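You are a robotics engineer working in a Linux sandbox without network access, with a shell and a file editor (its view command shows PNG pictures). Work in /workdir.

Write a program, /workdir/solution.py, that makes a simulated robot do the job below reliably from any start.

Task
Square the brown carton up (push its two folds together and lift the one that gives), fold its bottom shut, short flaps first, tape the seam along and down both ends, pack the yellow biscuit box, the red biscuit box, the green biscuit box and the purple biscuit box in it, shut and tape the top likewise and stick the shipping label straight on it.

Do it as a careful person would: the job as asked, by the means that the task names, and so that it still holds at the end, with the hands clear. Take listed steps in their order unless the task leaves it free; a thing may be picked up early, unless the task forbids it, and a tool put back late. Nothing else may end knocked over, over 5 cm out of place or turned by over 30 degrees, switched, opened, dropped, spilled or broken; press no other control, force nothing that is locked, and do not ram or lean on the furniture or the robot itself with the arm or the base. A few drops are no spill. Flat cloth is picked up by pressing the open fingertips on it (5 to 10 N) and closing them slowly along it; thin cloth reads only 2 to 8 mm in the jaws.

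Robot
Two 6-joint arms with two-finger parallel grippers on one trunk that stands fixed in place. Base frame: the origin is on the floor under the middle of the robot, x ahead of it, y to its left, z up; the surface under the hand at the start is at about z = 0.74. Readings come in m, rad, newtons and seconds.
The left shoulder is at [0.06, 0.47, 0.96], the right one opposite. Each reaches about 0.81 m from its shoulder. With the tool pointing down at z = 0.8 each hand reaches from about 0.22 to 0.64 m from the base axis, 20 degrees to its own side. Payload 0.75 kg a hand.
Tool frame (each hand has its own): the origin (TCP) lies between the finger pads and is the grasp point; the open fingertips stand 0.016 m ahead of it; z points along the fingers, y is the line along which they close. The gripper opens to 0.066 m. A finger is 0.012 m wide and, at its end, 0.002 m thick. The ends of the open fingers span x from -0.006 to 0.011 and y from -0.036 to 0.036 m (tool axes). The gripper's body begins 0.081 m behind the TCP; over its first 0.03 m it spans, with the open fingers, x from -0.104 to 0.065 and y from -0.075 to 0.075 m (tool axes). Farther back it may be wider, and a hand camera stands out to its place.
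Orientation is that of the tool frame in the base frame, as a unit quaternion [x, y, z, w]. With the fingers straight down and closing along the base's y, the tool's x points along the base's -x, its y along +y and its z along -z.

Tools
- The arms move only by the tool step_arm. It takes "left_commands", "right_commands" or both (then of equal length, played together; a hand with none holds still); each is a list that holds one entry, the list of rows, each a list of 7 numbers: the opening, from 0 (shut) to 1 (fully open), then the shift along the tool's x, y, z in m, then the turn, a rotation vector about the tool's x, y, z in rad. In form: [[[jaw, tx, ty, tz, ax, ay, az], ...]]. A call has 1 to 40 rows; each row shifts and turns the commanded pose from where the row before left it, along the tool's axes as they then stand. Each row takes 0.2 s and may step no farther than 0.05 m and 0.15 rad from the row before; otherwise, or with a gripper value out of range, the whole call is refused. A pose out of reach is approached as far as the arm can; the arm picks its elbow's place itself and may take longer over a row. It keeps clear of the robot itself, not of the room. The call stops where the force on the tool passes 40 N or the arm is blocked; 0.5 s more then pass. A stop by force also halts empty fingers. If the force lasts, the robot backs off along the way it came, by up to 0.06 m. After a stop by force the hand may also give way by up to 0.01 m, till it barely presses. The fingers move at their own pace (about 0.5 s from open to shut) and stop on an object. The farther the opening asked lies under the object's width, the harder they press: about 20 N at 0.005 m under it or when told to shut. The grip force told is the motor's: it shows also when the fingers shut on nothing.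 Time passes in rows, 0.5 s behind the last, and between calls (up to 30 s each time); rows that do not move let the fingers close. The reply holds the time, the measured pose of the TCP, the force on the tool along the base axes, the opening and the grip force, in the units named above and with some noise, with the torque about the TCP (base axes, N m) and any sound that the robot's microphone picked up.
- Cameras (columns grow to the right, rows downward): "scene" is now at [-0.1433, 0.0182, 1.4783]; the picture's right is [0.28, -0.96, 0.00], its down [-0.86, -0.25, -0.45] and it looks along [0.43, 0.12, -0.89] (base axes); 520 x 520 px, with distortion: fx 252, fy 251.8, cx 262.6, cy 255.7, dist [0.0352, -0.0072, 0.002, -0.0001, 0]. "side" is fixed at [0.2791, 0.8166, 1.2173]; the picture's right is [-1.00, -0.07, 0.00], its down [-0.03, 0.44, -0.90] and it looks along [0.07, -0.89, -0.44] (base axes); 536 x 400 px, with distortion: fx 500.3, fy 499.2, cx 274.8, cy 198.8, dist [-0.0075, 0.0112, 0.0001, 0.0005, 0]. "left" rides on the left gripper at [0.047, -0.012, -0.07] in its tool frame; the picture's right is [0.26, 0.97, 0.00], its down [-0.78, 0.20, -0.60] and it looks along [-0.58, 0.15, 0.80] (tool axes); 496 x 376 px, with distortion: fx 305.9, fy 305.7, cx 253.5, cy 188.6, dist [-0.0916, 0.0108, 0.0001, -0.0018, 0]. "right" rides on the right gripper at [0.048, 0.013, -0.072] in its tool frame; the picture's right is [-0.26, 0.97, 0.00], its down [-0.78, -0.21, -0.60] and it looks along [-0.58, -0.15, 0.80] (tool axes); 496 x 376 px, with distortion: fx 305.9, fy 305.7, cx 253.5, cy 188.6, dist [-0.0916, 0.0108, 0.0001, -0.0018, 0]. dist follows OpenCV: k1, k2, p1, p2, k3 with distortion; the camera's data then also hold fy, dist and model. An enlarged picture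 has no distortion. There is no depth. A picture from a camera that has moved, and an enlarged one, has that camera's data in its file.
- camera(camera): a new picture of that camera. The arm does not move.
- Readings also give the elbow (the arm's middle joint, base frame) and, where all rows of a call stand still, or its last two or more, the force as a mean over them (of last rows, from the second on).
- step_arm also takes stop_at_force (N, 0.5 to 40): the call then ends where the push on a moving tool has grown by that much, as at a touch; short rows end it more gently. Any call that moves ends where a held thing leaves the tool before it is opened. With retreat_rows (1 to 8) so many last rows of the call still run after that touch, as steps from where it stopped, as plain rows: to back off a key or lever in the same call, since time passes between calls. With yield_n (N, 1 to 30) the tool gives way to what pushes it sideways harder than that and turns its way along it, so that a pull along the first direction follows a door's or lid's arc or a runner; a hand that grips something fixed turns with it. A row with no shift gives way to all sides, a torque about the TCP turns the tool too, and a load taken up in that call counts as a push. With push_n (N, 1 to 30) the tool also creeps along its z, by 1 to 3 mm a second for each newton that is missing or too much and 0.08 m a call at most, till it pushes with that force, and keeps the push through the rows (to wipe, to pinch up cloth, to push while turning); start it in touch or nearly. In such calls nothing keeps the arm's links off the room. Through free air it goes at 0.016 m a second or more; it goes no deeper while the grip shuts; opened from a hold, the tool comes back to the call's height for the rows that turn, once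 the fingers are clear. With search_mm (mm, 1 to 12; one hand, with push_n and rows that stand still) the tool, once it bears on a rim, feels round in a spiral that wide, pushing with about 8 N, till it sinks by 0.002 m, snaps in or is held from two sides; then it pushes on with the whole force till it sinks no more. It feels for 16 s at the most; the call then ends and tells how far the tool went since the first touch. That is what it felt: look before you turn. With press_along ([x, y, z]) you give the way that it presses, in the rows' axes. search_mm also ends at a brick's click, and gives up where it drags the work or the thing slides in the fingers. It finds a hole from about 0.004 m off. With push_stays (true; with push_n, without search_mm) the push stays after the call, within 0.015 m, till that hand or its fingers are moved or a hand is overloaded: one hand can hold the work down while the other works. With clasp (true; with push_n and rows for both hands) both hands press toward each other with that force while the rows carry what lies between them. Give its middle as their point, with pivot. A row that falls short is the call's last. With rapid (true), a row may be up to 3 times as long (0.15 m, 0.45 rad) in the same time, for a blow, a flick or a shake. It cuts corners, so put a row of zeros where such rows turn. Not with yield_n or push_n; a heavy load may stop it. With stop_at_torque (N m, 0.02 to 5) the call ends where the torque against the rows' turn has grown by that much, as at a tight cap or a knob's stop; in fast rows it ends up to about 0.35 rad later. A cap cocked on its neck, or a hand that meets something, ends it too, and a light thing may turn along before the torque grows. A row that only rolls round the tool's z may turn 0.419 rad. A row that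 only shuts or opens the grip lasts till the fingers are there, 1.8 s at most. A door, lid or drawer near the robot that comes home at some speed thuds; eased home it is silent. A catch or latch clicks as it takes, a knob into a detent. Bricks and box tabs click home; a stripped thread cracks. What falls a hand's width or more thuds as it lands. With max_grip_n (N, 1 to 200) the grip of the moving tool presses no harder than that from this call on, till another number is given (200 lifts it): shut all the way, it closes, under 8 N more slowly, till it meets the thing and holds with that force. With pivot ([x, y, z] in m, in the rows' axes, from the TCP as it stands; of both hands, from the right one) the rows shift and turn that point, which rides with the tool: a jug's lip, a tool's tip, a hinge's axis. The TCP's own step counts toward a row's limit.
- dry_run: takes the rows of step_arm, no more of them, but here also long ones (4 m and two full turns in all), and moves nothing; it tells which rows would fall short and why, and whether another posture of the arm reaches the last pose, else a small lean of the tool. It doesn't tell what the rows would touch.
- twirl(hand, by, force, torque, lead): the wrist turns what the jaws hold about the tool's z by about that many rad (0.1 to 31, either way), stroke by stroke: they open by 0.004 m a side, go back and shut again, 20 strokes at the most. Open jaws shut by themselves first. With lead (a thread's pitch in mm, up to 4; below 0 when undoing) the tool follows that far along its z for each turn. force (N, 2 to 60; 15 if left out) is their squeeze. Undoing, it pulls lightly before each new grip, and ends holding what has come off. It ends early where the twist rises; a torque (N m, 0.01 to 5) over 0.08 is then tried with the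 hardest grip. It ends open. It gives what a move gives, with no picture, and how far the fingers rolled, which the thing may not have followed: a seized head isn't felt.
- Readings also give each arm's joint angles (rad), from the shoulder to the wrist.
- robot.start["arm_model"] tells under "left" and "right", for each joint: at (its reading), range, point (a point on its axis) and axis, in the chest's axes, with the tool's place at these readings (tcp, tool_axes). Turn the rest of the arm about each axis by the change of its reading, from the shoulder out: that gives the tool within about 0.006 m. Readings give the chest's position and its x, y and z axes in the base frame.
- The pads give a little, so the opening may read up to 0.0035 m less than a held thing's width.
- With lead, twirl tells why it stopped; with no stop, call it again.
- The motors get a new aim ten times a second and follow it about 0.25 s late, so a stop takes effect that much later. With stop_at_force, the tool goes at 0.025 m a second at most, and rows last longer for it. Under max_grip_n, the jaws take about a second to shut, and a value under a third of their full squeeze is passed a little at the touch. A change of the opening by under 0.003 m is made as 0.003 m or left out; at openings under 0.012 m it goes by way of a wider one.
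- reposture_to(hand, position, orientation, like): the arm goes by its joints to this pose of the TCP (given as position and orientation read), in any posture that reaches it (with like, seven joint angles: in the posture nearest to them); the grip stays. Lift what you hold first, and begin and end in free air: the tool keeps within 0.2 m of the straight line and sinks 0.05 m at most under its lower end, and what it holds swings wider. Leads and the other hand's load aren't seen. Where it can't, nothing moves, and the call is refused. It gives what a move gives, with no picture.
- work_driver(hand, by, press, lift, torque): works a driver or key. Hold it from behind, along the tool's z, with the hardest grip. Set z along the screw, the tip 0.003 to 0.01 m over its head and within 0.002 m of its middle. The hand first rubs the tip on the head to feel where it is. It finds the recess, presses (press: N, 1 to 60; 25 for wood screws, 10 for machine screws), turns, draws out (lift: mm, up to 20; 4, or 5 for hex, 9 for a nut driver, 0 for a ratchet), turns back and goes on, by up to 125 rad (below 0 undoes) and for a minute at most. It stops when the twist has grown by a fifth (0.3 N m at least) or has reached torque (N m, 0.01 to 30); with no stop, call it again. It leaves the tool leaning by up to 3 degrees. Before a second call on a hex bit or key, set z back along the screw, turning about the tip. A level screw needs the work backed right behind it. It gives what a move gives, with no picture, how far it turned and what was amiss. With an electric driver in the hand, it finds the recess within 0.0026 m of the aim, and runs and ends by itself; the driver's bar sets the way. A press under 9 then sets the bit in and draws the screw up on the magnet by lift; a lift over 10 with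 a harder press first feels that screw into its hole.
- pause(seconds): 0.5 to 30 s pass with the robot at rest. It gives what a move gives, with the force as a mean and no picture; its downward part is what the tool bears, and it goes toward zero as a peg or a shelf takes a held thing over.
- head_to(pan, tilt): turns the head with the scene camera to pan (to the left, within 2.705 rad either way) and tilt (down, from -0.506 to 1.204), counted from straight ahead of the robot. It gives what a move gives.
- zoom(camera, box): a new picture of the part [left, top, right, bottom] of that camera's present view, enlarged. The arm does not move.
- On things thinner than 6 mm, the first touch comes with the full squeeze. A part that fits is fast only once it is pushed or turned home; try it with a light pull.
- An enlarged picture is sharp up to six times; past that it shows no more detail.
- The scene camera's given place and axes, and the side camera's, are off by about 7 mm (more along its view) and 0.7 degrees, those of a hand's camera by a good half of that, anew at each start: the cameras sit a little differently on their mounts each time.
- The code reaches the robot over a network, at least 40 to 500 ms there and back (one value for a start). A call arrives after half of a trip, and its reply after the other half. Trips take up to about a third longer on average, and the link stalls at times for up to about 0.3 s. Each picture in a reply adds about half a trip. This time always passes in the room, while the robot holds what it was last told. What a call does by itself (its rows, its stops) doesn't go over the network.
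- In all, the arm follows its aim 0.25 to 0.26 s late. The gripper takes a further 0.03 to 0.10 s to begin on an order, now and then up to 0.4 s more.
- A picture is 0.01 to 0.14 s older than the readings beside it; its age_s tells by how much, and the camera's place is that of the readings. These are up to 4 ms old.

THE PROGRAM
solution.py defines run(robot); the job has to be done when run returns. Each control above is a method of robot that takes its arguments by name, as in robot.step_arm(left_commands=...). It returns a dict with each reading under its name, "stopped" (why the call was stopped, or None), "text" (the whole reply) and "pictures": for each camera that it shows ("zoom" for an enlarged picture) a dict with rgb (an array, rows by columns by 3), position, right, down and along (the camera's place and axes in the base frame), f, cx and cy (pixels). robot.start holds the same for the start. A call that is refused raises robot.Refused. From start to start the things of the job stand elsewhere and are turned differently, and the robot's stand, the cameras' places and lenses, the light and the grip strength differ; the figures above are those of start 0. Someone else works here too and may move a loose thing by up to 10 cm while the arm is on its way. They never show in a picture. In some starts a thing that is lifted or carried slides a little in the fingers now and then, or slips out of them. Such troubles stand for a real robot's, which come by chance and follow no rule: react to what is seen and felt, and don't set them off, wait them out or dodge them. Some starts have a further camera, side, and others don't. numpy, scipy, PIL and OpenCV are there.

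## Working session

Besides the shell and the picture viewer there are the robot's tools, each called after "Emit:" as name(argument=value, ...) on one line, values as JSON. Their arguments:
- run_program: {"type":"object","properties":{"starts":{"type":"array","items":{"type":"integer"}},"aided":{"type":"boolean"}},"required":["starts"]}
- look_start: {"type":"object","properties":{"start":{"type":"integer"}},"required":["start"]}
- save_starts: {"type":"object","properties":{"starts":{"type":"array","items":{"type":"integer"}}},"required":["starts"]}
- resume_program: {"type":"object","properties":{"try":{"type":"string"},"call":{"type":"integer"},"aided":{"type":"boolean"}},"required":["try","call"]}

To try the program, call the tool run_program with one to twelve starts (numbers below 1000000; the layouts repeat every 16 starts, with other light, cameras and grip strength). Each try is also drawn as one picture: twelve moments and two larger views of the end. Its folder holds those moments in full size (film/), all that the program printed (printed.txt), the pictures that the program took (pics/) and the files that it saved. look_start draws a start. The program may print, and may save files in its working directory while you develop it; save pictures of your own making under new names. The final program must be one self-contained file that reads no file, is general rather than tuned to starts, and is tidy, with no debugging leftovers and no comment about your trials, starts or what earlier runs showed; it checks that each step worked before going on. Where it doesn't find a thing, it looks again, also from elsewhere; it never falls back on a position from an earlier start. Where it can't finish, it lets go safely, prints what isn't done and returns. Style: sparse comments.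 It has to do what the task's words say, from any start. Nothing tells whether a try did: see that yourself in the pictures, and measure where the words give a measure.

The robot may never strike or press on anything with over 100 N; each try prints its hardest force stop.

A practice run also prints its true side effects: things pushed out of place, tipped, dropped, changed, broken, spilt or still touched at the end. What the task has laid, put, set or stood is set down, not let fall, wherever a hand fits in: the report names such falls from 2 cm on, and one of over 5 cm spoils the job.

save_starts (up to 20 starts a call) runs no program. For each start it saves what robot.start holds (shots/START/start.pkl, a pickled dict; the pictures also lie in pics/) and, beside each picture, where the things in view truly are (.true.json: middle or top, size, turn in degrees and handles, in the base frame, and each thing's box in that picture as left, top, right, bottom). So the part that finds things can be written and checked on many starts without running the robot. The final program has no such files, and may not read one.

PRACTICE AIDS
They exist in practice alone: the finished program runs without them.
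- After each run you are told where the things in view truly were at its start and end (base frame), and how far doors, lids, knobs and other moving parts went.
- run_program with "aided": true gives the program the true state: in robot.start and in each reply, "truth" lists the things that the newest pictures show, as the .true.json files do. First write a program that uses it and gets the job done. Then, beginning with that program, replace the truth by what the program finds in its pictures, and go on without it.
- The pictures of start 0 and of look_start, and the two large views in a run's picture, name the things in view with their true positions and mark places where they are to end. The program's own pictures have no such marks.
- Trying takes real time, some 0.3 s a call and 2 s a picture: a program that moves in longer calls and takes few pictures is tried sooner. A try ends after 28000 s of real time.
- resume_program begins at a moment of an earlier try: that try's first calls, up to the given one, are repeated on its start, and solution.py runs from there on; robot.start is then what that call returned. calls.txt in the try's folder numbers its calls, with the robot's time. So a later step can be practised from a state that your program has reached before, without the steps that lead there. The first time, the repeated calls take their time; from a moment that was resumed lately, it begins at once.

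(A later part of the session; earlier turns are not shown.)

```bash
cd /workdir && cat src/dev.py && cat src/exp.py && cat b.sh && cat tmp/dry.py && cat tmp/lays.py tmp/reh.py tmp/p1.py && cat tmp/job_v1.py | sed -n '/def choose/,/^    def park/p' | head -80
```

```text
import json, pickle, os
np.set_printoptions(precision=4, suppress=True, linewidth=200)
_LOG = open("log.txt", "w")
def log(*a):
    print(*a, file=_LOG, flush=True)
def truth(rig, reply=None):
    return {t["name"].replace("brown carton ", "").replace(" biscuit box", ""): t for t in (reply or rig.reply).get("truth", [])}
def state(rig, tag="", hands=HANDS):
    for h in hands:
        P = rig.pose(h); C = rig.goal(h)
        log(f"{tag} t={rig.reply['time_s']} {h[0]} tip", at(P, [0, 0, TIP]), "err mm", np.round(1000 * (P[:3, 3] - C[:3, 3]), 1), "deg", np.round(np.degrees(rotvec(P[:3, :3] @ C[:3, :3].T)), 1), "F", rig.force(h), "o", rig.opening(h), rig.reply[h + "_grip_force"], rig.reply["stopped"] or "")
    extra = [l for l in rig.reply["text"].split("\n") if not l.startswith(("time_s", "left_", "right_", "chest", "head", "left joints", "right joints", "truth"))]
    if extra: log("   ", extra)
def carton(rig, tag=""):
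    t = truth(rig)
    c = t.get("brown carton")
    log(tag, "carton", c and (c["centre"], c["yaw"], c["tilt"]), {k.replace(" flap", "").replace("bottom", "b").replace("top", "t").replace(" ", "_"): v["now"] for k, v in t.items() if "now" in v})
_N = [0]
def snap(rig, tag, P=(0.35, -0.05, 0.8), w=0.22, cams=("scene", "side")):
    from PIL import Image
    for c in cams:
        if c in HANDS:
            r = rig.robot.camera(camera=c); pic = r["pictures"][c]
        else:
            if not hasattr(rig, "_full"): rig._full = {}
            if c not in rig._full:
                try: rig._full[c] = rig.robot.camera(camera=c)["pictures"][c]
                except rig.robot.Refused: continue
            v = View(rig._full[c]); uv = v.project(np.array(P)); H, W = v.rgb.shape[:2]
            s = w * v.K[0, 0] / np.linalg.norm(v.T[:3, 3] - P); sy = min(s * H / W, H / 2); s = sy * W / H
            u0 = np.clip(uv[0] - s, 0, W - 2 * s); v0 = np.clip(uv[1] - sy, 0, H - 2 * sy)
            r = rig.robot.zoom(camera=c, box=[int(u0), int(v0), int(u0 + 2 * s), int(v0 + 2 * sy)]); pic = r["pictures"]["zoom"]
        Image.fromarray(pic["rgb"]).save(f"s{_N[0]:02d}_{tag}_{c}.png")
        if "truth" in r: rig.reply["truth"] = r["truth"]
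    _N[0] += 1
def heard_in(r):
    return " ".join(l for l in r["text"].split("\n") if l.startswith("heard"))
class Counter:
    """Counts calls so that checkpoints can be resumed."""
    def __init__(self, robot, n=0):
        self._r, self.n, self.start, self.Refused = robot, n, robot.start, robot.Refused
    def __getattr__(self, k):
        f = getattr(self._r, k)
        def call(**kw):
            self.n += 1
            r = f(**kw)
            if r.get("stopped"): log(f"   !! call {self.n} {k} stopped:", r["stopped"], heard_in(r))
            if k in ("step_arm", "dry_run"):
                extra = [l for l in r["text"].split("\n") if l.strip() and not l.startswith(("time_s", "left_", "right_", "chest", "head", "left joints", "right joints", "truth", "heard", "stop"))]
                if extra: log(f"   ?? call {self.n}", str(extra)[:400])
            return r
        return call
def mark(rig, name, **extra):
    d = {k: v for k, v in rig.__dict__.items() if k not in ("robot",)}
    pickle.dump((rig.robot.n, d, extra), open(f"cp_{name}.pkl", "wb"))
    log(f"## checkpoint {name}: call {rig.robot.n}")
def begin(robot, cp=None, cls=None):
    import sys, types
    m = types.ModuleType(Rig.__module__); m.__dict__.update(globals()); sys.modules[Rig.__module__] = m
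    rig = (cls or Rig)(Counter(robot))
    extra = {}
    if cp:
        n, d, extra = pickle.load(open("/workdir/runs/" + cp, "rb"))
        rig.__dict__.update(d); rig.robot.n = n
        rig.__dict__.setdefault("load", {h: [] for h in HANDS})
    return rig, extra
def true_box(rig, fresh=True):
    """Box frame (origin middle, x toward the left wall, y toward the back wall, z bottom to top) and wall angle."""
    if fresh:
        r = rig.robot.zoom(camera="scene", box=[130, 130, 390, 390]); rig.reply["truth"] = r["truth"]
    t = truth(rig)
    th = [t[k]["now"] if k != "back wall" else 180 - t[k]["now"] for k in ("right wall", "left wall", "back wall") if k in t]
    th = th[0] if th else 90.0
    c, s = np.cos(np.radians(th)), np.sin(np.radians(th))
    o = np.array([-0.067 * c, 0.067 * s, 0])
    loc = {"left wall": (0.1 - 0.134 * c, 0.134 * s, 0), "right wall": (-0.1, 0, 0), "back wall": (-0.1 - 0.134 * c, 0.134 * s, 0)}
    for e, sg in (("bottom", -1), ("top", 1)):
        loc.update({f"front {e} flap": (0, -0.0015, sg * 0.0455), f"back {e} flap": (-0.134 * c, 0.134 * s + 0.0015, sg * 0.0455),
                    f"left {e} flap": (0.1015 - 0.067 * c, 0.067 * s, sg * 0.042), f"right {e} flap": (-0.1015 - 0.067 * c, 0.067 * s, sg * 0.042)})
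    A, B = [], []
    for k, p in loc.items():
        if k in t: A.append(np.array(p) - o); B.append(t[k]["pivot"])
        if k in t and k.endswith("wall"): A.append(np.array(p) - o - 0.06 * Z); B.append(t[k]["pivot"] + 0.06 * np.array(t[k]["axis"]))
    if "brown carton" in t: A.append(np.array([0, -0.0015, 0]) - o); B.append(t["brown carton"]["centre"])
    A, B = np.array(A), np.array(B); assert len(A) >= 3
    R = Rot.align_vectors(B - B.mean(0), A - A.mean(0))[0].as_matrix()
    return frame(R, B.mean(0) - R @ A.mean(0)), th
def flaps(rig):
    return " ".join(f"{k[0]}{k.split()[1][0]}={v['now']:.0f}" for k, v in sorted(truth(rig).items(), key=lambda kv: kv[0].split()[1:] + [kv[0]]) if k.endswith("flap"))
def short(rig, tag):
    try:
        K, th = true_box(rig, False); b = f"box {K[:3, 3].round(3)} x{K[:3, 0].round(2)} z{K[:3, 2].round(2)} th {th}"
    except Exception: b = "box ?"
    log(tag, *[rig.tip(h).round(3) for h in HANDS], rig.force("left").round(0), rig.force("right").round(0), b, flaps(rig), rig.reply["stopped"] or "")
def level(K):
    """Frame at the hinge plane: y along the length toward the left, z up."""
    y = K[:3, 0] * np.sign(K[1, 0]); y = unit([y[0], y[1], 0])
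    return frame(np.column_stack([np.cross(y, Z), y, Z]), K[:3, 3] + 0.0455 * Z)
def run(robot):
    import warnings; warnings.simplefilter('ignore')
    try:
        go(robot)
    except Exception as e:
        import traceback; log("FAILED", repr(e), [(f.name, f.lineno) for f in traceback.extract_tb(e.__traceback__)[1:]])
def true_gun(rig, fresh=True):
    """Gun frame (origin handle middle), using the tool's y as a hint."""
    if fresh:
        r = rig.robot.zoom(camera="scene", box=[130, 100, 450, 420]); rig.reply["truth"] = r["truth"]
    g = truth(rig)["red tape gun"]; h = np.array(g["handles"][0]); d = np.array(g["centre"]) - h
    y = rig.pose("right")[:3, 1]
    R = Rot.align_vectors([unit(d), y], [unit([0.093, 0.017, 0]), Y], weights=[100, 1])[0].as_matrix()
    return frame(R, h)
def heard(rig):
    return " ".join(l for l in rig.reply["text"].split("\n") if l.startswith("heard"))
class TrueSight:
    def __init__(self, rig): self.rig = rig
    def fresh(self, box=(200, 190, 340, 330)):
        r = self.rig.robot.zoom(camera="scene", box=list(box)); self.rig.reply["truth"] = r["truth"]; return truth(self.rig)
    def flat_carton(self):
        c = self.fresh()["brown carton"]; return flat(*c["centre"][:2], TABLE, c["yaw"] + 90)
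    def tube(self, guess):
        self.fresh(); return shifted(level(true_box(self.rig, False)[0]), -0.0455 * Z)
    def standing(self, guess):
        t = self.fresh()
        try: return level(true_box(self.rig, False)[0])
        except Exception:
            if "inside" not in t: log("   (carton not listed)"); return guess
            return flat(*t["inside"]["top"][:2], guess[2, 3], wrap(t["inside"]["yaw"] + 90, 180))
    def boxes(self):
        return {n: flat(*t["centre"], t["yaw"]) for n, t in self.fresh((150, 110, 400, 360)).items() if n in ("yellow", "red", "green", "purple")}
    def gun(self):
        g = self.fresh((270, 130, 450, 310))["red tape gun"]; return flat(*g["handles"][0], g["yaw"])
    def held_gun(self, guess=None):
        self.fresh((170, 80, 460, 370)); return true_gun(self.rig, False)
class DevJob(Moves):
    C = None; watch = True
    def note(self, tag):
        rig = self.rig; hs = heard(rig); st = rig.reply["stopped"] or ""
        out = [f"{rig.robot.n} {tag}: lag"] + [(1000 * rig.lag(h)).round().astype(int) for h in HANDS] + ["o", *[round(1000 * rig.opening(h), 1) for h in HANDS]]
        if self.watch:
            t = self.sight.fresh()
            try:
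                K, th = true_box(rig, False); out += [f"box {K[:3, 3].round(3)} yaw {yaw_of(level(K)):.0f} z{K[:3, 2].round(2)} th {th}", flaps(rig)]
            except Exception: pass
            if "red tape gun" in t and t["red tape gun"]["centre"][2] > 0.78:
                G = true_gun(rig, False); H = inv(rig.pose("right")) @ G
                out += ["psi", round(np.degrees(np.arctan2(H[0, 0], H[2, 0]))), "pry", round(np.degrees(np.arcsin(H[1, 0])))]
                if self.C is not None:
                    D = inv(self.C) @ G
                    out += ["roller", (1000 * at(D, ROLLER)).round().astype(int), "lean", round(np.degrees(np.arctan2(-D[1, 0], -D[2, 0])))]
            if getattr(self, "boxes", False):
                out += [f"{n[0]}{(1000 * at(inv(self.C), b['centre'])).round().astype(int)} {wrap(b['yaw'] - yaw_of(self.C), 180):.0f}/{b['tilt']:.0f}" for n, b in t.items() if n in ("yellow", "red", "green", "purple") and b["centre"][0] < 0.4]
        log(*out, st, hs)
    def snap(self, tag):
        snap(self.rig, tag, P=self.C[:3, 3], w=0.17, cams=("scene",))
def job_at(robot, cp=None):
    rig, e = begin(robot, cp)
    if not cp: rig.reply = rig.robot.head_to(pan=-0.08, tilt=0.95)
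    rig.room.update(start3_room())
    return DevJob(rig, TrueSight(rig)), rig, e
def start3_room():
    return {"board": Block(frame(turn(Y, 15), [0.62, -0.05, TABLE]) @ frame(None, [0.02, 0, 0.17]), [0.04, 0.6, 0.34]), "feeder": Block(flat(0.459, 0.2, 0.7775, 0), [0.145, 0.118, 0.075]), "gun": Block(flat(0.385, -0.327, 0.769, 0), [0.307, 0.125, 0.058])}
def keep(rig, tag, r, **extra):
    pickle.dump((r, extra), open(f"k{_N[0]:03d}_{tag}.pkl", "wb")); _N[0] += 1
    return r
def zoom_on(rig, cam, P, w):
    v = View(rig._full[cam]); uv = v.project(np.array(P)); H, W = v.rgb.shape[:2]
    s = w * v.K[0, 0] / (inv(v.T) @ [*P, 1])[2]; sy = min(s * H / W, H / 2); s = sy * W / H
    u0 = np.clip(uv[0] - s, 0, W - 2 * s); v0 = np.clip(uv[1] - sy, 0, H - 2 * sy)
    return rig.robot.zoom(camera=cam, box=[int(u0), int(v0), int(u0 + 2 * s), int(v0 + 2 * sy)])
def go(robot):
    rig, e = begin(robot) if robot else (job_at(None)[1], None); j = DevJob(rig, TrueSight(rig)) if robot else Job(rig, None)
    rig.room = {"deck": DECK, "things": Block(flat(0.45, 0, 0.78, 0), [0.55, 1.4, 0.08]), "board": Block(flat(0.7, 0, 0.9, 0), [0.2, 1.4, 0.36]), "tiffin": Block(flat(0.42, 0.75, 0.8, 0), [0.3, 0.5, 0.14])}
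    if robot:
        rig.reply = rig.robot.head_to(pan=0.0, tilt=1.0)
    j.jaws(1.0, rest=0); j.park()
    rng = np.random.default_rng(1)
    for h, s in SIGNS:
        mount = inv(frame(Rot.from_quat(rig.robot.start[h + "_orientation"]).as_matrix(), rig.robot.start[h + "_position"])) @ View(rig.robot.start["pictures"][h]).T
        ray = unit(mount[:3, :3] @ [0, -0.25, 1]); qs = []
        while len(qs) < 26:
            R = Rot.random(random_state=rng).as_matrix(); d = R @ ray
            if d[2] > -0.33 or (len(qs) < 10 and (R[2, 0] > -0.5)): continue
            T = frame(R, np.array([0.43, -0.04 + s * 0.04, 0.75]) + rng.normal(size=3) * [0.02, 0.04, 0] - d * rng.uniform(0.2, 0.38) - R @ mount[:3, 3])
            if gap(hand_points(T, 1), rig.room.values()) < 0.035: continue
            ok = [q for q in postures(h, T) if slack(q) > 0.15 and abs(q[4]) > 0.25 and abs(q[3]) < 1.9 and gap(forearm(h, q).points(), rig.room.values()) > 0.03]
            if ok: qs.append(ok[0])
        while qs:
            q = qs.pop(int(np.argmin([np.abs(q - rig.arms[h].q).max() for q in qs])))
            rig.travel(h, q); rig.go(h, rig.goal(h), rest=2)
            if robot: keep(rig, h, rig.robot.camera(camera=h), state={k: v for k, v in rig.reply.items() if k not in ("pictures", "truth")}, cmd=rig.arms[h].cmd)
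            else: print(h, q.round(1))
        j.park(h)
#!/bin/bash
# build a practice solution.py from parts
cd /workdir; cat "$@" > solution.py; python3 -c "import ast;ast.parse(open('solution.py').read())"
# offline dry run of src/exp.py with an ideal robot: python3 tmp/dry.py
exec(open('tmp/ld.py').read())
import re
class FakeSight:
    def __init__(s,rig): s.rig=rig; s.psi=SWING
    def standing(s,g): return g
    def fresh(s,*a): return {}
    def tube(s,g): return g
    def held_gun(s,g=None):
        R = aim([cos(s.psi), 0, sin(s.psi)], Y); return s.rig.pose('right')@inv(frame(R, np.array([GRIP, 0, 0]) - R @ [0.004, 0, 0.012]))
    def flat_carton(s): return flat(0.33,0.002,TABLE,0)
    def boxes(s): return {n:flat(x,y,0.7565,w) for n,(x,y,w) in dict(yellow=(.529,.051,-179),red=(.515,-.021,-1),green=(.515,-.105,1),purple=(.541,-.204,139)).items()}
    def gun(s): return flat(0.29,-0.344,0.769,0)
def job_at(robot,c=None):
    j,rig=fake(); e={}
    if c:
        n,d,e=cp(c); r=rig.robot; rig.__dict__.update(d); r.s=dict(rig.reply); r.s['stopped']=None
        rig.__dict__.setdefault("load", {h: [] for h in HANDS})
    rig.room.update(start3_room()); j.sight=FakeSight(rig); j.snap=lambda t: None; return j,rig,e
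mark=snap=lambda *a,**k: None
exec(open('src/exp.py').read()); go(None); print('dry ok')
import json,glob
GUNS={0:(.27,-.25),1:(.31,-.335),2:(.31,-.41),3:(.29,-.344),4:(.34,-.39),5:(.29,-.43),6:(.29,-.36),7:(.29,-.39),8:(.34,-.35),9:(.36,-.335),10:(.39,-.245),11:(.26,-.44),12:(.34,-.245),13:(.35,-.39),14:(.32,-.24),15:(.28,-.25)}
FEED={3:(.471,.2,0),9:(.58,.235,0),12:(.52,.30,0),15:(.53,.32,0)}
BOARD={0:.596,1:.617,2:.645,3:.62,4:.682,5:.628,6:.615,7:.62,8:.666,9:.69,10:.682,11:.65,12:.67,13:.68,14:.68,15:.63}
BY={0:.092,1:-.162,2:-.059,4:-.11,5:-.165,6:-.153,8:-.087,10:-.121}
EDGE={0:.406,1:.306,2:.254,4:.258,5:.206,6:.31,8:.306,10:.358}
FLAT={6:(.355,.0,-24),12:(.38,.097,0),14:(.35,.13,8)}
def layout(s):
    T={}
    for f in glob.glob(f'/workdir/shots/{s}/pics/*.true.json'):
        for t in json.load(open(f))['things']: T[t['name']]=t
    boxes={n.split()[0]:flat(*t['centre'][:2],TABLE+.0165,t['yaw']) for n,t in T.items() if n.endswith('biscuit box')}
    f=T.get('label feeder'); f=(*f['centre'][:2],f['yaw']+90) if f else FEED[s]
    g=T.get('red tape gun'); G=flat(*g['handles'][0],g['yaw']) if g else flat(*GUNS[s],0.769,0)
    if s==0: G=flat(.402,-.207,.769,6.5)@frame(None,-ROLL)
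    c=T.get('brown carton'); c=(*c['centre'][:2],c['yaw']+90) if c else FLAT[s]
    return dict(boxes=boxes,feeder=flat(*f[:2],.7775,f[2]),gun=G,board=BOARD[s],flat=flat(*c[:2],TABLE,c[2]),s=s)
def room_of(L):
    s=L['s']; lab=L['feeder']@frame(None,[-.038,0,0]); edge=EDGE.get(s,L['feeder'][1,3]+.105)
    r={'deck':DECK,'board':part(board_parts(L['board'],BY.get(s,-.1),0)[0].T,[.01,0,0],[.024,.42 if s in BY else .6,.31])}
    r.update(zip(('label','feeder'),feeder_parts(*place_of(lab)))); r.update(zip(GUN_PIECES,gun_blocks(L['gun'])))
    r["low things"] = Block(flat(0.38, edge + 0.3, TABLE + 0.015, 0), [0.4, 0.6, 0.03]); r["tall things"] = Block(flat(0.5, edge + 0.5, TABLE + 0.07, 0), [0.6, 0.6, 0.14])
    r.update({n:Block(B,[.08,.05,.033]) for n,B in L['boxes'].items()})
    return r
exec(open('tmp/ld.py').read()); exec(open('tmp/lays.py').read())
import time
Rig.enter=_enter
class R2(Rehearsal):
    def rate(s,v,what):
        if v<s.rating: s.what=what
        Rehearsal.rate(s,v,what)
_j,_rig=fake()
for h in HANDS: _rig.arms[h].rebase(PARK[h],postures(h,PARK[h])[0])
def reh(room,f,floor=-1):
    _rig.room=room; r=R2(_rig,floor); r.what=''; j=Moves(r,None)
    try: f(j)
    except Failed as e: return (min(r.rating,floor), str(e).replace('no room: ','')[:24],r)
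    return r.rating,r.what,r
def short_(w): return w.replace('left','L').replace('right','R').replace(' hand','').replace(' and ','/').replace('the ','').replace(' cannot','!').replace(' ','').replace('gun','')[:12]
def table(room,f,xs,ys):
    for x in xs:
        print(f'{x:.2f}',*['%5.2f %-9s'%((lambda r:(r[0],short_(r[1])))(reh(room,lambda j:f(j,x,y)))) for y in ys])
def best(room,f,choices,floor=-1):
    out=(floor,'',None,None); why={}
    for n,c in enumerate(choices):
        r=reh(room,lambda j:f(j,*c),out[0])
        if r[0]>out[0]: out=(*r,c)
        else: why[short_(r[1])]=why.get(short_(r[1]),0)+1
        if out[0]>=1: break
    return f"{out[0]:.2f} {short_(out[1])} {np.round(out[3],3).tolist() if out[3] is not None else why} #{n} {''.join(sorted(b[0] for b in out[2].in_the_way)) if out[2] else ''}",out
exec(open('tmp/reh.py').read())
import itertools as it
for s in map(int,sys.argv[1:]):
    L=layout(s); room=room_of(L); F=L['flat']; t0=time.time()
    def f(j,x,dy,yaw,travel,px,fw):
        G=flat(x,F[1,3]+dy,TABLE,yaw); j.rig.fits(part(G,[0,-WIDE,.005],[.227,.325,.01])); T=j.square(G,travel,px,fw)
    ch=sorted(it.product((.335,.32,.35,.305),(0,-.015,.015,-.03,.03),(0,),(.06,.09,.03,.12),(0,-.025),(0,15)),key=lambda c:abs(c[0]-.335)+abs(c[1])+.3*abs(c[3]-np.clip(F[1,3]+.12,.02,.12))+.3*abs(c[4])+.001*c[5])
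    print(s,np.round(place_of(F),3),best(room,f,ch[:150])[0],round(time.time()-t0),flush=True)
    def choose(self, step, choices):
        """The first of the choices with which a step leaves enough room, else the one that leaves most."""
        rating, best = -1.0, None
        for choice in choices:
            trial = Job(Rehearsal(self.rig, rating), None)
            try:
                step(trial, *choice)
            except Failed:
                continue
            rating, best = trial.rig.rating, choice
            if rating >= 1:
                break
        self.note(f"rated {rating:.2f} {best}")
        if best is None:
            raise Failed("no way was found within reach")
        return best

    def note(self, tag):
        pass

    def park(self, *hands):
```

```bash
cd /workdir; cat tools.py; cat L; ls runs | tail -30
```

```text
import sys, json, glob, pickle, os, time
exec(''.join(open(f'/workdir/src/{n}.py').read() for n in ('core','room','eye','sight') if os.path.exists(f'/workdir/src/{n}.py')))
from PIL import Image, ImageDraw
np.set_printoptions(precision=4, suppress=True, linewidth=200)
def load(path):
    p=json.load(open(path.replace('.png','.json'))); p['rgb']=np.array(Image.open(path).convert('RGB')); return p
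def show(v,gain=130): return np.clip(v.rgb*gain,0,255).astype(np.uint8)
def overlay(v,parts,screens=(),k=2,crop=True,gain=130):
    im=Image.fromarray(show(v,gain)).resize((v.rgb.shape[1]*k,v.rgb.shape[0]*k),Image.BICUBIC); d=ImageDraw.Draw(im)
    o,p,uv,n,c=v.outline(parts,screens)
    for (u,w),cc in zip((uv+0.5)*k-0.5,c): d.ellipse([u-1,w-1,u+1,w+1],fill=(0,255,255) if cc[0]!=cc[1] else (255,0,255))
    if crop and len(uv):
        m=(uv.min(0)+uv.max(0))/2*k; h=(np.ptp(uv,axis=0).max()/2+15)*k; im=im.crop((m[0]-h,m[1]-h,m[0]+h,m[1]+h))
    return im
def ortho(v, z, x0,x1,y0,y1, res=0.0005, grid=0.02):
    xs=np.arange(x1,x0,-res); ys=np.arange(y1,y0,-res)
    P=np.stack([*np.meshgrid(xs,ys,indexing='ij'),np.full((len(xs),len(ys)),z)],-1)
    uv=v.project(P).astype(np.float32)
    im=Image.fromarray(cv2.remap(show(v),uv[...,0],uv[...,1],cv2.INTER_CUBIC)); d=ImageDraw.Draw(im)
    if grid:
        for x in np.arange(np.ceil(x0/grid)*grid,x1,grid):
            d.text((0,(x1-x)/res-5),f'{x:.2f}',fill=(255,255,0))
            for y in np.arange(np.ceil(y0/grid)*grid,y1,grid):
                u,w=(y1-y)/res,(x1-x)/res; d.line([u-3,w,u+3,w],fill=(0,255,255)); d.line([u,w-3,u,w+3],fill=(0,255,255))
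        for y in np.arange(np.ceil(y0/grid)*grid,y1,grid): d.text(((y1-y)/res-12,0),f'{y:.2f}',fill=(255,255,0))
    return im
def kept(run,tag):
    f=sorted(glob.glob(f'/workdir/runs/{run}/k*_{tag}.pkl'))
    return pickle.load(open(f[0],'rb')) if f else (None,None)
def pic_of(r): return next(iter(r['pictures'].values()))
def sheet(ims,cols,w=None,out='/workdir/tmp/m.png'):
    ims=[Image.fromarray(np.ascontiguousarray(i)) if isinstance(i,np.ndarray) else i for i in ims]
    if w: ims=[i.resize((w,int(i.height*w/i.width)),Image.LANCZOS) for i in ims]
    W,H=max(i.width for i in ims),max(i.height for i in ims); M=Image.new('RGB',(W*cols,H*((len(ims)+cols-1)//cols)))
    for n,i in enumerate(ims): M.paste(i,(n%cols*W,n//cols*H))
    M.save(out)
def moved(T,*p): return motion(T[:3,3],*p)@T
#!/bin/bash
cd /workdir; CUT=${CUT:-250} ./last.sh "$@" | sed 's/ z\[-\?0\. *-\?0\. *-\?1\. *\]//; s/ th 8[6-9][0-9.]*//; s/ [lr]t=-\?0//g; s/ [flr]b=90//g; s/ th 90.0//; s/ z\[ *-\?0\. *-\?0\. *1\. *\]//; s/  */ /g; s/ bt=90 ft=90 lt=90 rt=90/ shut/'
062_start3
063_start3
064_start3
065_start3
066_start3
067_start3
068_start3
069_start3
070_start3
071_start3
072_start3
073_start3
074_start3
075_start3
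076_start3
077_start3
078_start3
079_start3
080_start0
080_start1
080_start10
080_start2
080_start4
080_start5
080_start6
080_start8
081_start0
081_start2
081_start4
081_start5
```

```bash
cd /workdir && cat tmp/ld.py; cat last.sh; cat runs/079_start3/solution.py | sed -n '/^def go(robot)/,$p'; cat runs/077_start3/solution.py | sed -n '/^def go(robot)/,$p'; cat tmp/lay2.py
```

```text
import pickle,sys,types
src=''.join(open(f'/workdir/src/{n}.py').read() for n in ('core','room','eye','sight','job') if __import__('os').path.exists(f'/workdir/src/{n}.py'))+open('/workdir/src/dev.py').read().replace('open("log.txt", "w")','sys.stdout')
m=types.ModuleType('<run_path>'); m.sys=sys; exec(src,m.__dict__); sys.modules['<run_path>']=m
globals().update({k:v for k,v in m.__dict__.items() if not k.startswith('__')})
np.set_printoptions(precision=3,suppress=True,linewidth=200)
def cp(n): return pickle.load(open('/workdir/runs/'+n,'rb'))
class Fake:
    """Ideal robot for offline reach checks."""
    class Refused(Exception): pass
    def __init__(self, start):
        self.start=dict(start); self.s=dict(start); self.s['stopped']=None; self.s['text']=''; self.n=0; self.rows=0; self.rig=None; self.trace=[]
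    def step_arm(self, **kw):
        self.n+=1
        for h in HANDS:
            g=DECK.gap(hand_points(self.rig.arms[h].goal,self.rig.arms[h].jaw))
            if g<0.018: print('deck gap',self.n,h,round(g,3),self.rig.arms[h].goal[:3,3],self.rig.arms[h].goal[:3,2],self.rig.arms[h].goal[:3,0])
        self.rows+=max(len(v[0]) for k,v in kw.items() if k.endswith('commands'))
        for h in HANDS:
            self.s[h+'_opening']=0.049; a=self.rig.arms[h]; self.s[h+'_position']=a.goal[:3,3]; self.s[h+'_orientation']=Rot.from_matrix(a.goal[:3,:3]).as_quat(); self.s[h+'_joint angles']=np.insert(a.q,2,0)
        return dict(self.s)
    def pause(self,**k): return dict(self.s)
def fake(start=3):
    r=Fake(pickle.load(open(f'/workdir/shots/{start}/start.pkl','rb'))); rig=Rig(r); r.rig=rig
    j=Moves(rig,None); j.note=lambda tag: tag.startswith('rated') and print(tag)
    return j,rig
def explain(hand,path):
    for q in postures(hand,path[0]):
        out=[]
        for A,B in zip(path[:1]+path,path):
            m,q2=margin(hand,[A,B],q); out.append(f"{m:.2f}"); q=q2
            if m<0: out.append(str(q.round(2))+str(B[:3,3].round(3))); 
            if m<=-1: break
        print(hand,*out)
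_enter=Rig.enter
def enter(self,hand,path,**k):
    try: return _enter(self,hand,path,**k)
    except Failed:
        if type(self) is Rig: explain(hand,list(np.reshape(path,(-1,4,4))))
        raise
Rig.enter=enter
#!/bin/bash
# last.sh COLS WIDTH GLOB : print the newest run's log and build a montage
cd /workdir; R=$(ls -d runs/* | sort -V | tail -1); echo $R; cut -c1-${CUT:-230} $R/log.txt | tail -${N:-60}
python3 -c "from PIL import Image; Image.new('RGB',(8,8)).save('/workdir/tmp/m.png')"
[ -n "$1" ] && (c=$1; w=$2; shift 2; fs=""; for g in "$@"; do fs="$fs $(ls $R/$g 2>/dev/null)"; done; python3 mont.py $c $w $fs 2>/dev/null)
true
def go(robot):
    j, rig, e = job_at(robot, "077_start3/cp_label.pkl"); C = j.C = e["C"]; flip = e["flip"]
    def lab(tag, cams=("scene", "side")):
        snap(rig, tag, P=C[:3, 3], w=0.12, cams=cams)
        j.sight.fresh((225, 215, 285, 275))
        t = truth(rig).get("shipping label"); log(tag, (1000 * at(inv(C), rig.tip("left"))).round(), (1000 * at(inv(C), rig.tip("right"))).round(), rig.opening("left"), t and ((1000 * at(inv(C), t["centre"])).round(), t["yaw"] - yaw_of(C), t["tilt"], t["foot_top_z"]), heard(rig))
        return t
    goal = C @ flat(-0.033, 0, 0.003, -90)
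    def pinch(F, pitch, rise, up=0.0, back=0.0):
        return F @ tip_at([0.045 - 0.076 * cos(rise) - back, 0, 0.076 * sin(rise) + up], aim([cos(pitch), 0, -sin(pitch)], flip * Z))
    def wipe(y, z):
        return goal @ tip_at([y, 0, z], upright(aim([-cos(60), 0, -sin(60)], Y)))
    rig.go("right", jaw=0.45)
    rig.enter("right", [wipe(0.07, 0.06), wipe(0.03, 0), wipe(-0.04, 0)])
    rig.enter("left", [pinch(goal, 25, 32, 0.015), pinch(goal, 25, 5)])
    rig.settle("left")
    t = lab("hover")
    if type(rig.robot).__name__ == "Counter":
        want = at(goal, [0.045 - 0.045 * cos(32), 0, 0])
        fix = flat(*want, wrap(yaw_of(C) - t["yaw"], 180)) @ inv(flat(*t["centre"][:2], want[2], 0))
    else:
        fix = np.eye(4)
    F = fix @ goal
    rig.place(left=pinch(F, 25, 32, 0.015)); lab("fixed", ("scene",))
    rig.go("left", [pinch(F, 25, r) for r in (32, 25, 18, 12, 7)], speed=0.03, rest=1); lab("laid")
    rig.place(right=wipe(0.028, 0.015), speed=0.1)
    rig.go("right", wipe(0.028, 0.0), speed=0.03, push=-6 * Z, rest=2); lab("pinned")
    rig.go("left", pinch(F, 25, 7, 0.003), jaw=0.15, rest=1); lab("opened")
    rig.go("left", pinch(F, 25, 7, 0.006, 0.03), speed=0.03, rest=1); lab("left")
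    rig.go("left", pinch(F, 25, 7, 0.06, 0.09), speed=0.1)
    rig.go("right", [wipe(0.04, 0), wipe(-0.04, 0)], speed=0.03, rest=1)
    rig.go("right", wipe(-0.04, 0.03), speed=0.05, push=np.zeros(3))
    j.park(); lab("end")
    mark(rig, "end", C=C)
def go(robot):
    j, rig, e = job_at(robot, "076_start3/cp_taped.pkl"); C = j.C = e["C"]
    L = flat(0.433, 0.2, 0.815, 0)
    def lab(tag, P):
        snap(rig, tag, P=P, w=0.11, cams=("scene", "left"))
        snap(rig, tag, P=P, w=0.11, cams=("side",))
        t = truth(rig).get("shipping label"); log(tag, rig.tip("left"), rig.opening("left"), rig.force("left"), t and (t["centre"], t["yaw"], t["tilt"], t["foot_top_z"]), heard(rig))
    def pinch(F, pitch, flip, back=0.0, up=0.0):
        return F @ tip_at([-0.031 - back, 0, up], aim([cos(pitch), 0, -sin(pitch)], flip * Z))
    goal = C @ flat(-0.034, 0, 0.003, -90)
    def take(t, pitch, flip):
        r = t.rig
        r.go("left", jaw=0.45)
        r.enter("left", [pinch(L, pitch, flip, 0.04), pinch(L, pitch, flip), pinch(L, pitch, flip, 0.04, 0.04), pinch(goal, pitch, flip, 0, 0.05), pinch(goal, 28, flip, 0, 0.003)])
        r.settle("left")
        r.go("left", pinch(L, pitch, flip), speed=0.05, rest=1)
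    pitch, flip = j.choose(take, [(p, f) for p in (15, 20, 25, 30) for f in (1, -1)])
    take(j, pitch, flip); lab("open", L[:3, 3])
    rig.go("left", jaw=0, rest=2); lab("shut", L[:3, 3])
    rig.go("left", pinch(L, pitch, flip, 0.01, 0.02), speed=0.03, rest=1); lab("up", L[:3, 3])
    rig.go("left", pinch(L, pitch, flip, 0.03, 0.07), speed=0.04, rest=1); lab("off", L[:3, 3])
    mark(rig, "label", C=C, pitch=pitch, flip=flip)
    if type(rig.robot).__name__ == "Counter":
        from PIL import Image
        Image.fromarray(rig.robot.zoom(camera="scene", box=[230, 150, 320, 240])["pictures"]["zoom"]["rgb"]).save("board.png")
exec(open('tmp/ld.py').read()); exec(open('tmp/lays.py').read())
from PIL import Image, ImageDraw
def draw(L, extra=(), S=520):
    im=Image.new('RGB',(480,300),'white'); d=ImageDraw.Draw(im)
    px=lambda p:((0.42-p[1])*S,(0.72-p[0])*S)
    def rect(T,sx,sy,c,fill=None,o=(0,0)):
        d.polygon([px(at(T,[o[0]+a*sx/2,o[1]+b*sy/2,0])) for a,b in ((1,1),(1,-1),(-1,-1),(-1,1))],outline=c,fill=fill)
    for x in np.arange(0.2,0.71,0.1): d.line([px((x,0.42)),px((x,-0.5))],fill=(225,225,225))
    for y in np.arange(-0.4,0.41,0.1): d.line([px((0.72,y)),px((0.15,y))],fill=(225,225,225) if abs(y)>.01 else (170,170,170))
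    d.line([px((0.17,.42)),px((0.17,-.5))],fill='black',width=2); d.line([px((L['board'],.25)),px((L['board'],-.35))],fill='gray',width=3)
    rect(L['flat'],0.228,0.334,'brown',(230,205,170),(0,-0.067))
    for n,B in L['boxes'].items(): rect(B,.08,.05,'black',n)
    rect(L['feeder'],.12,.118,'black',(60,60,90)); rect(L['feeder'],.09,.06,'black','white',(-0.04,0))
    rect(L['gun'],.12,.022,'black','red'); rect(L['gun'],.185,.125,'red',None,(.155,.017))
    for T,sx,sy in extra: rect(T,sx,sy,'blue')
    return im,d
if __name__=='__main__':
    M=Image.new('RGB',(1920,1200))
    for s in range(16):
        im,d=draw(layout(s),[(flat(.31,-.03,0,30),.14,.206)]); d.text((5,5),str(s),fill='black'); M.paste(im,(s%4*480,s//4*300))
    M.save('tmp/m.png')
```

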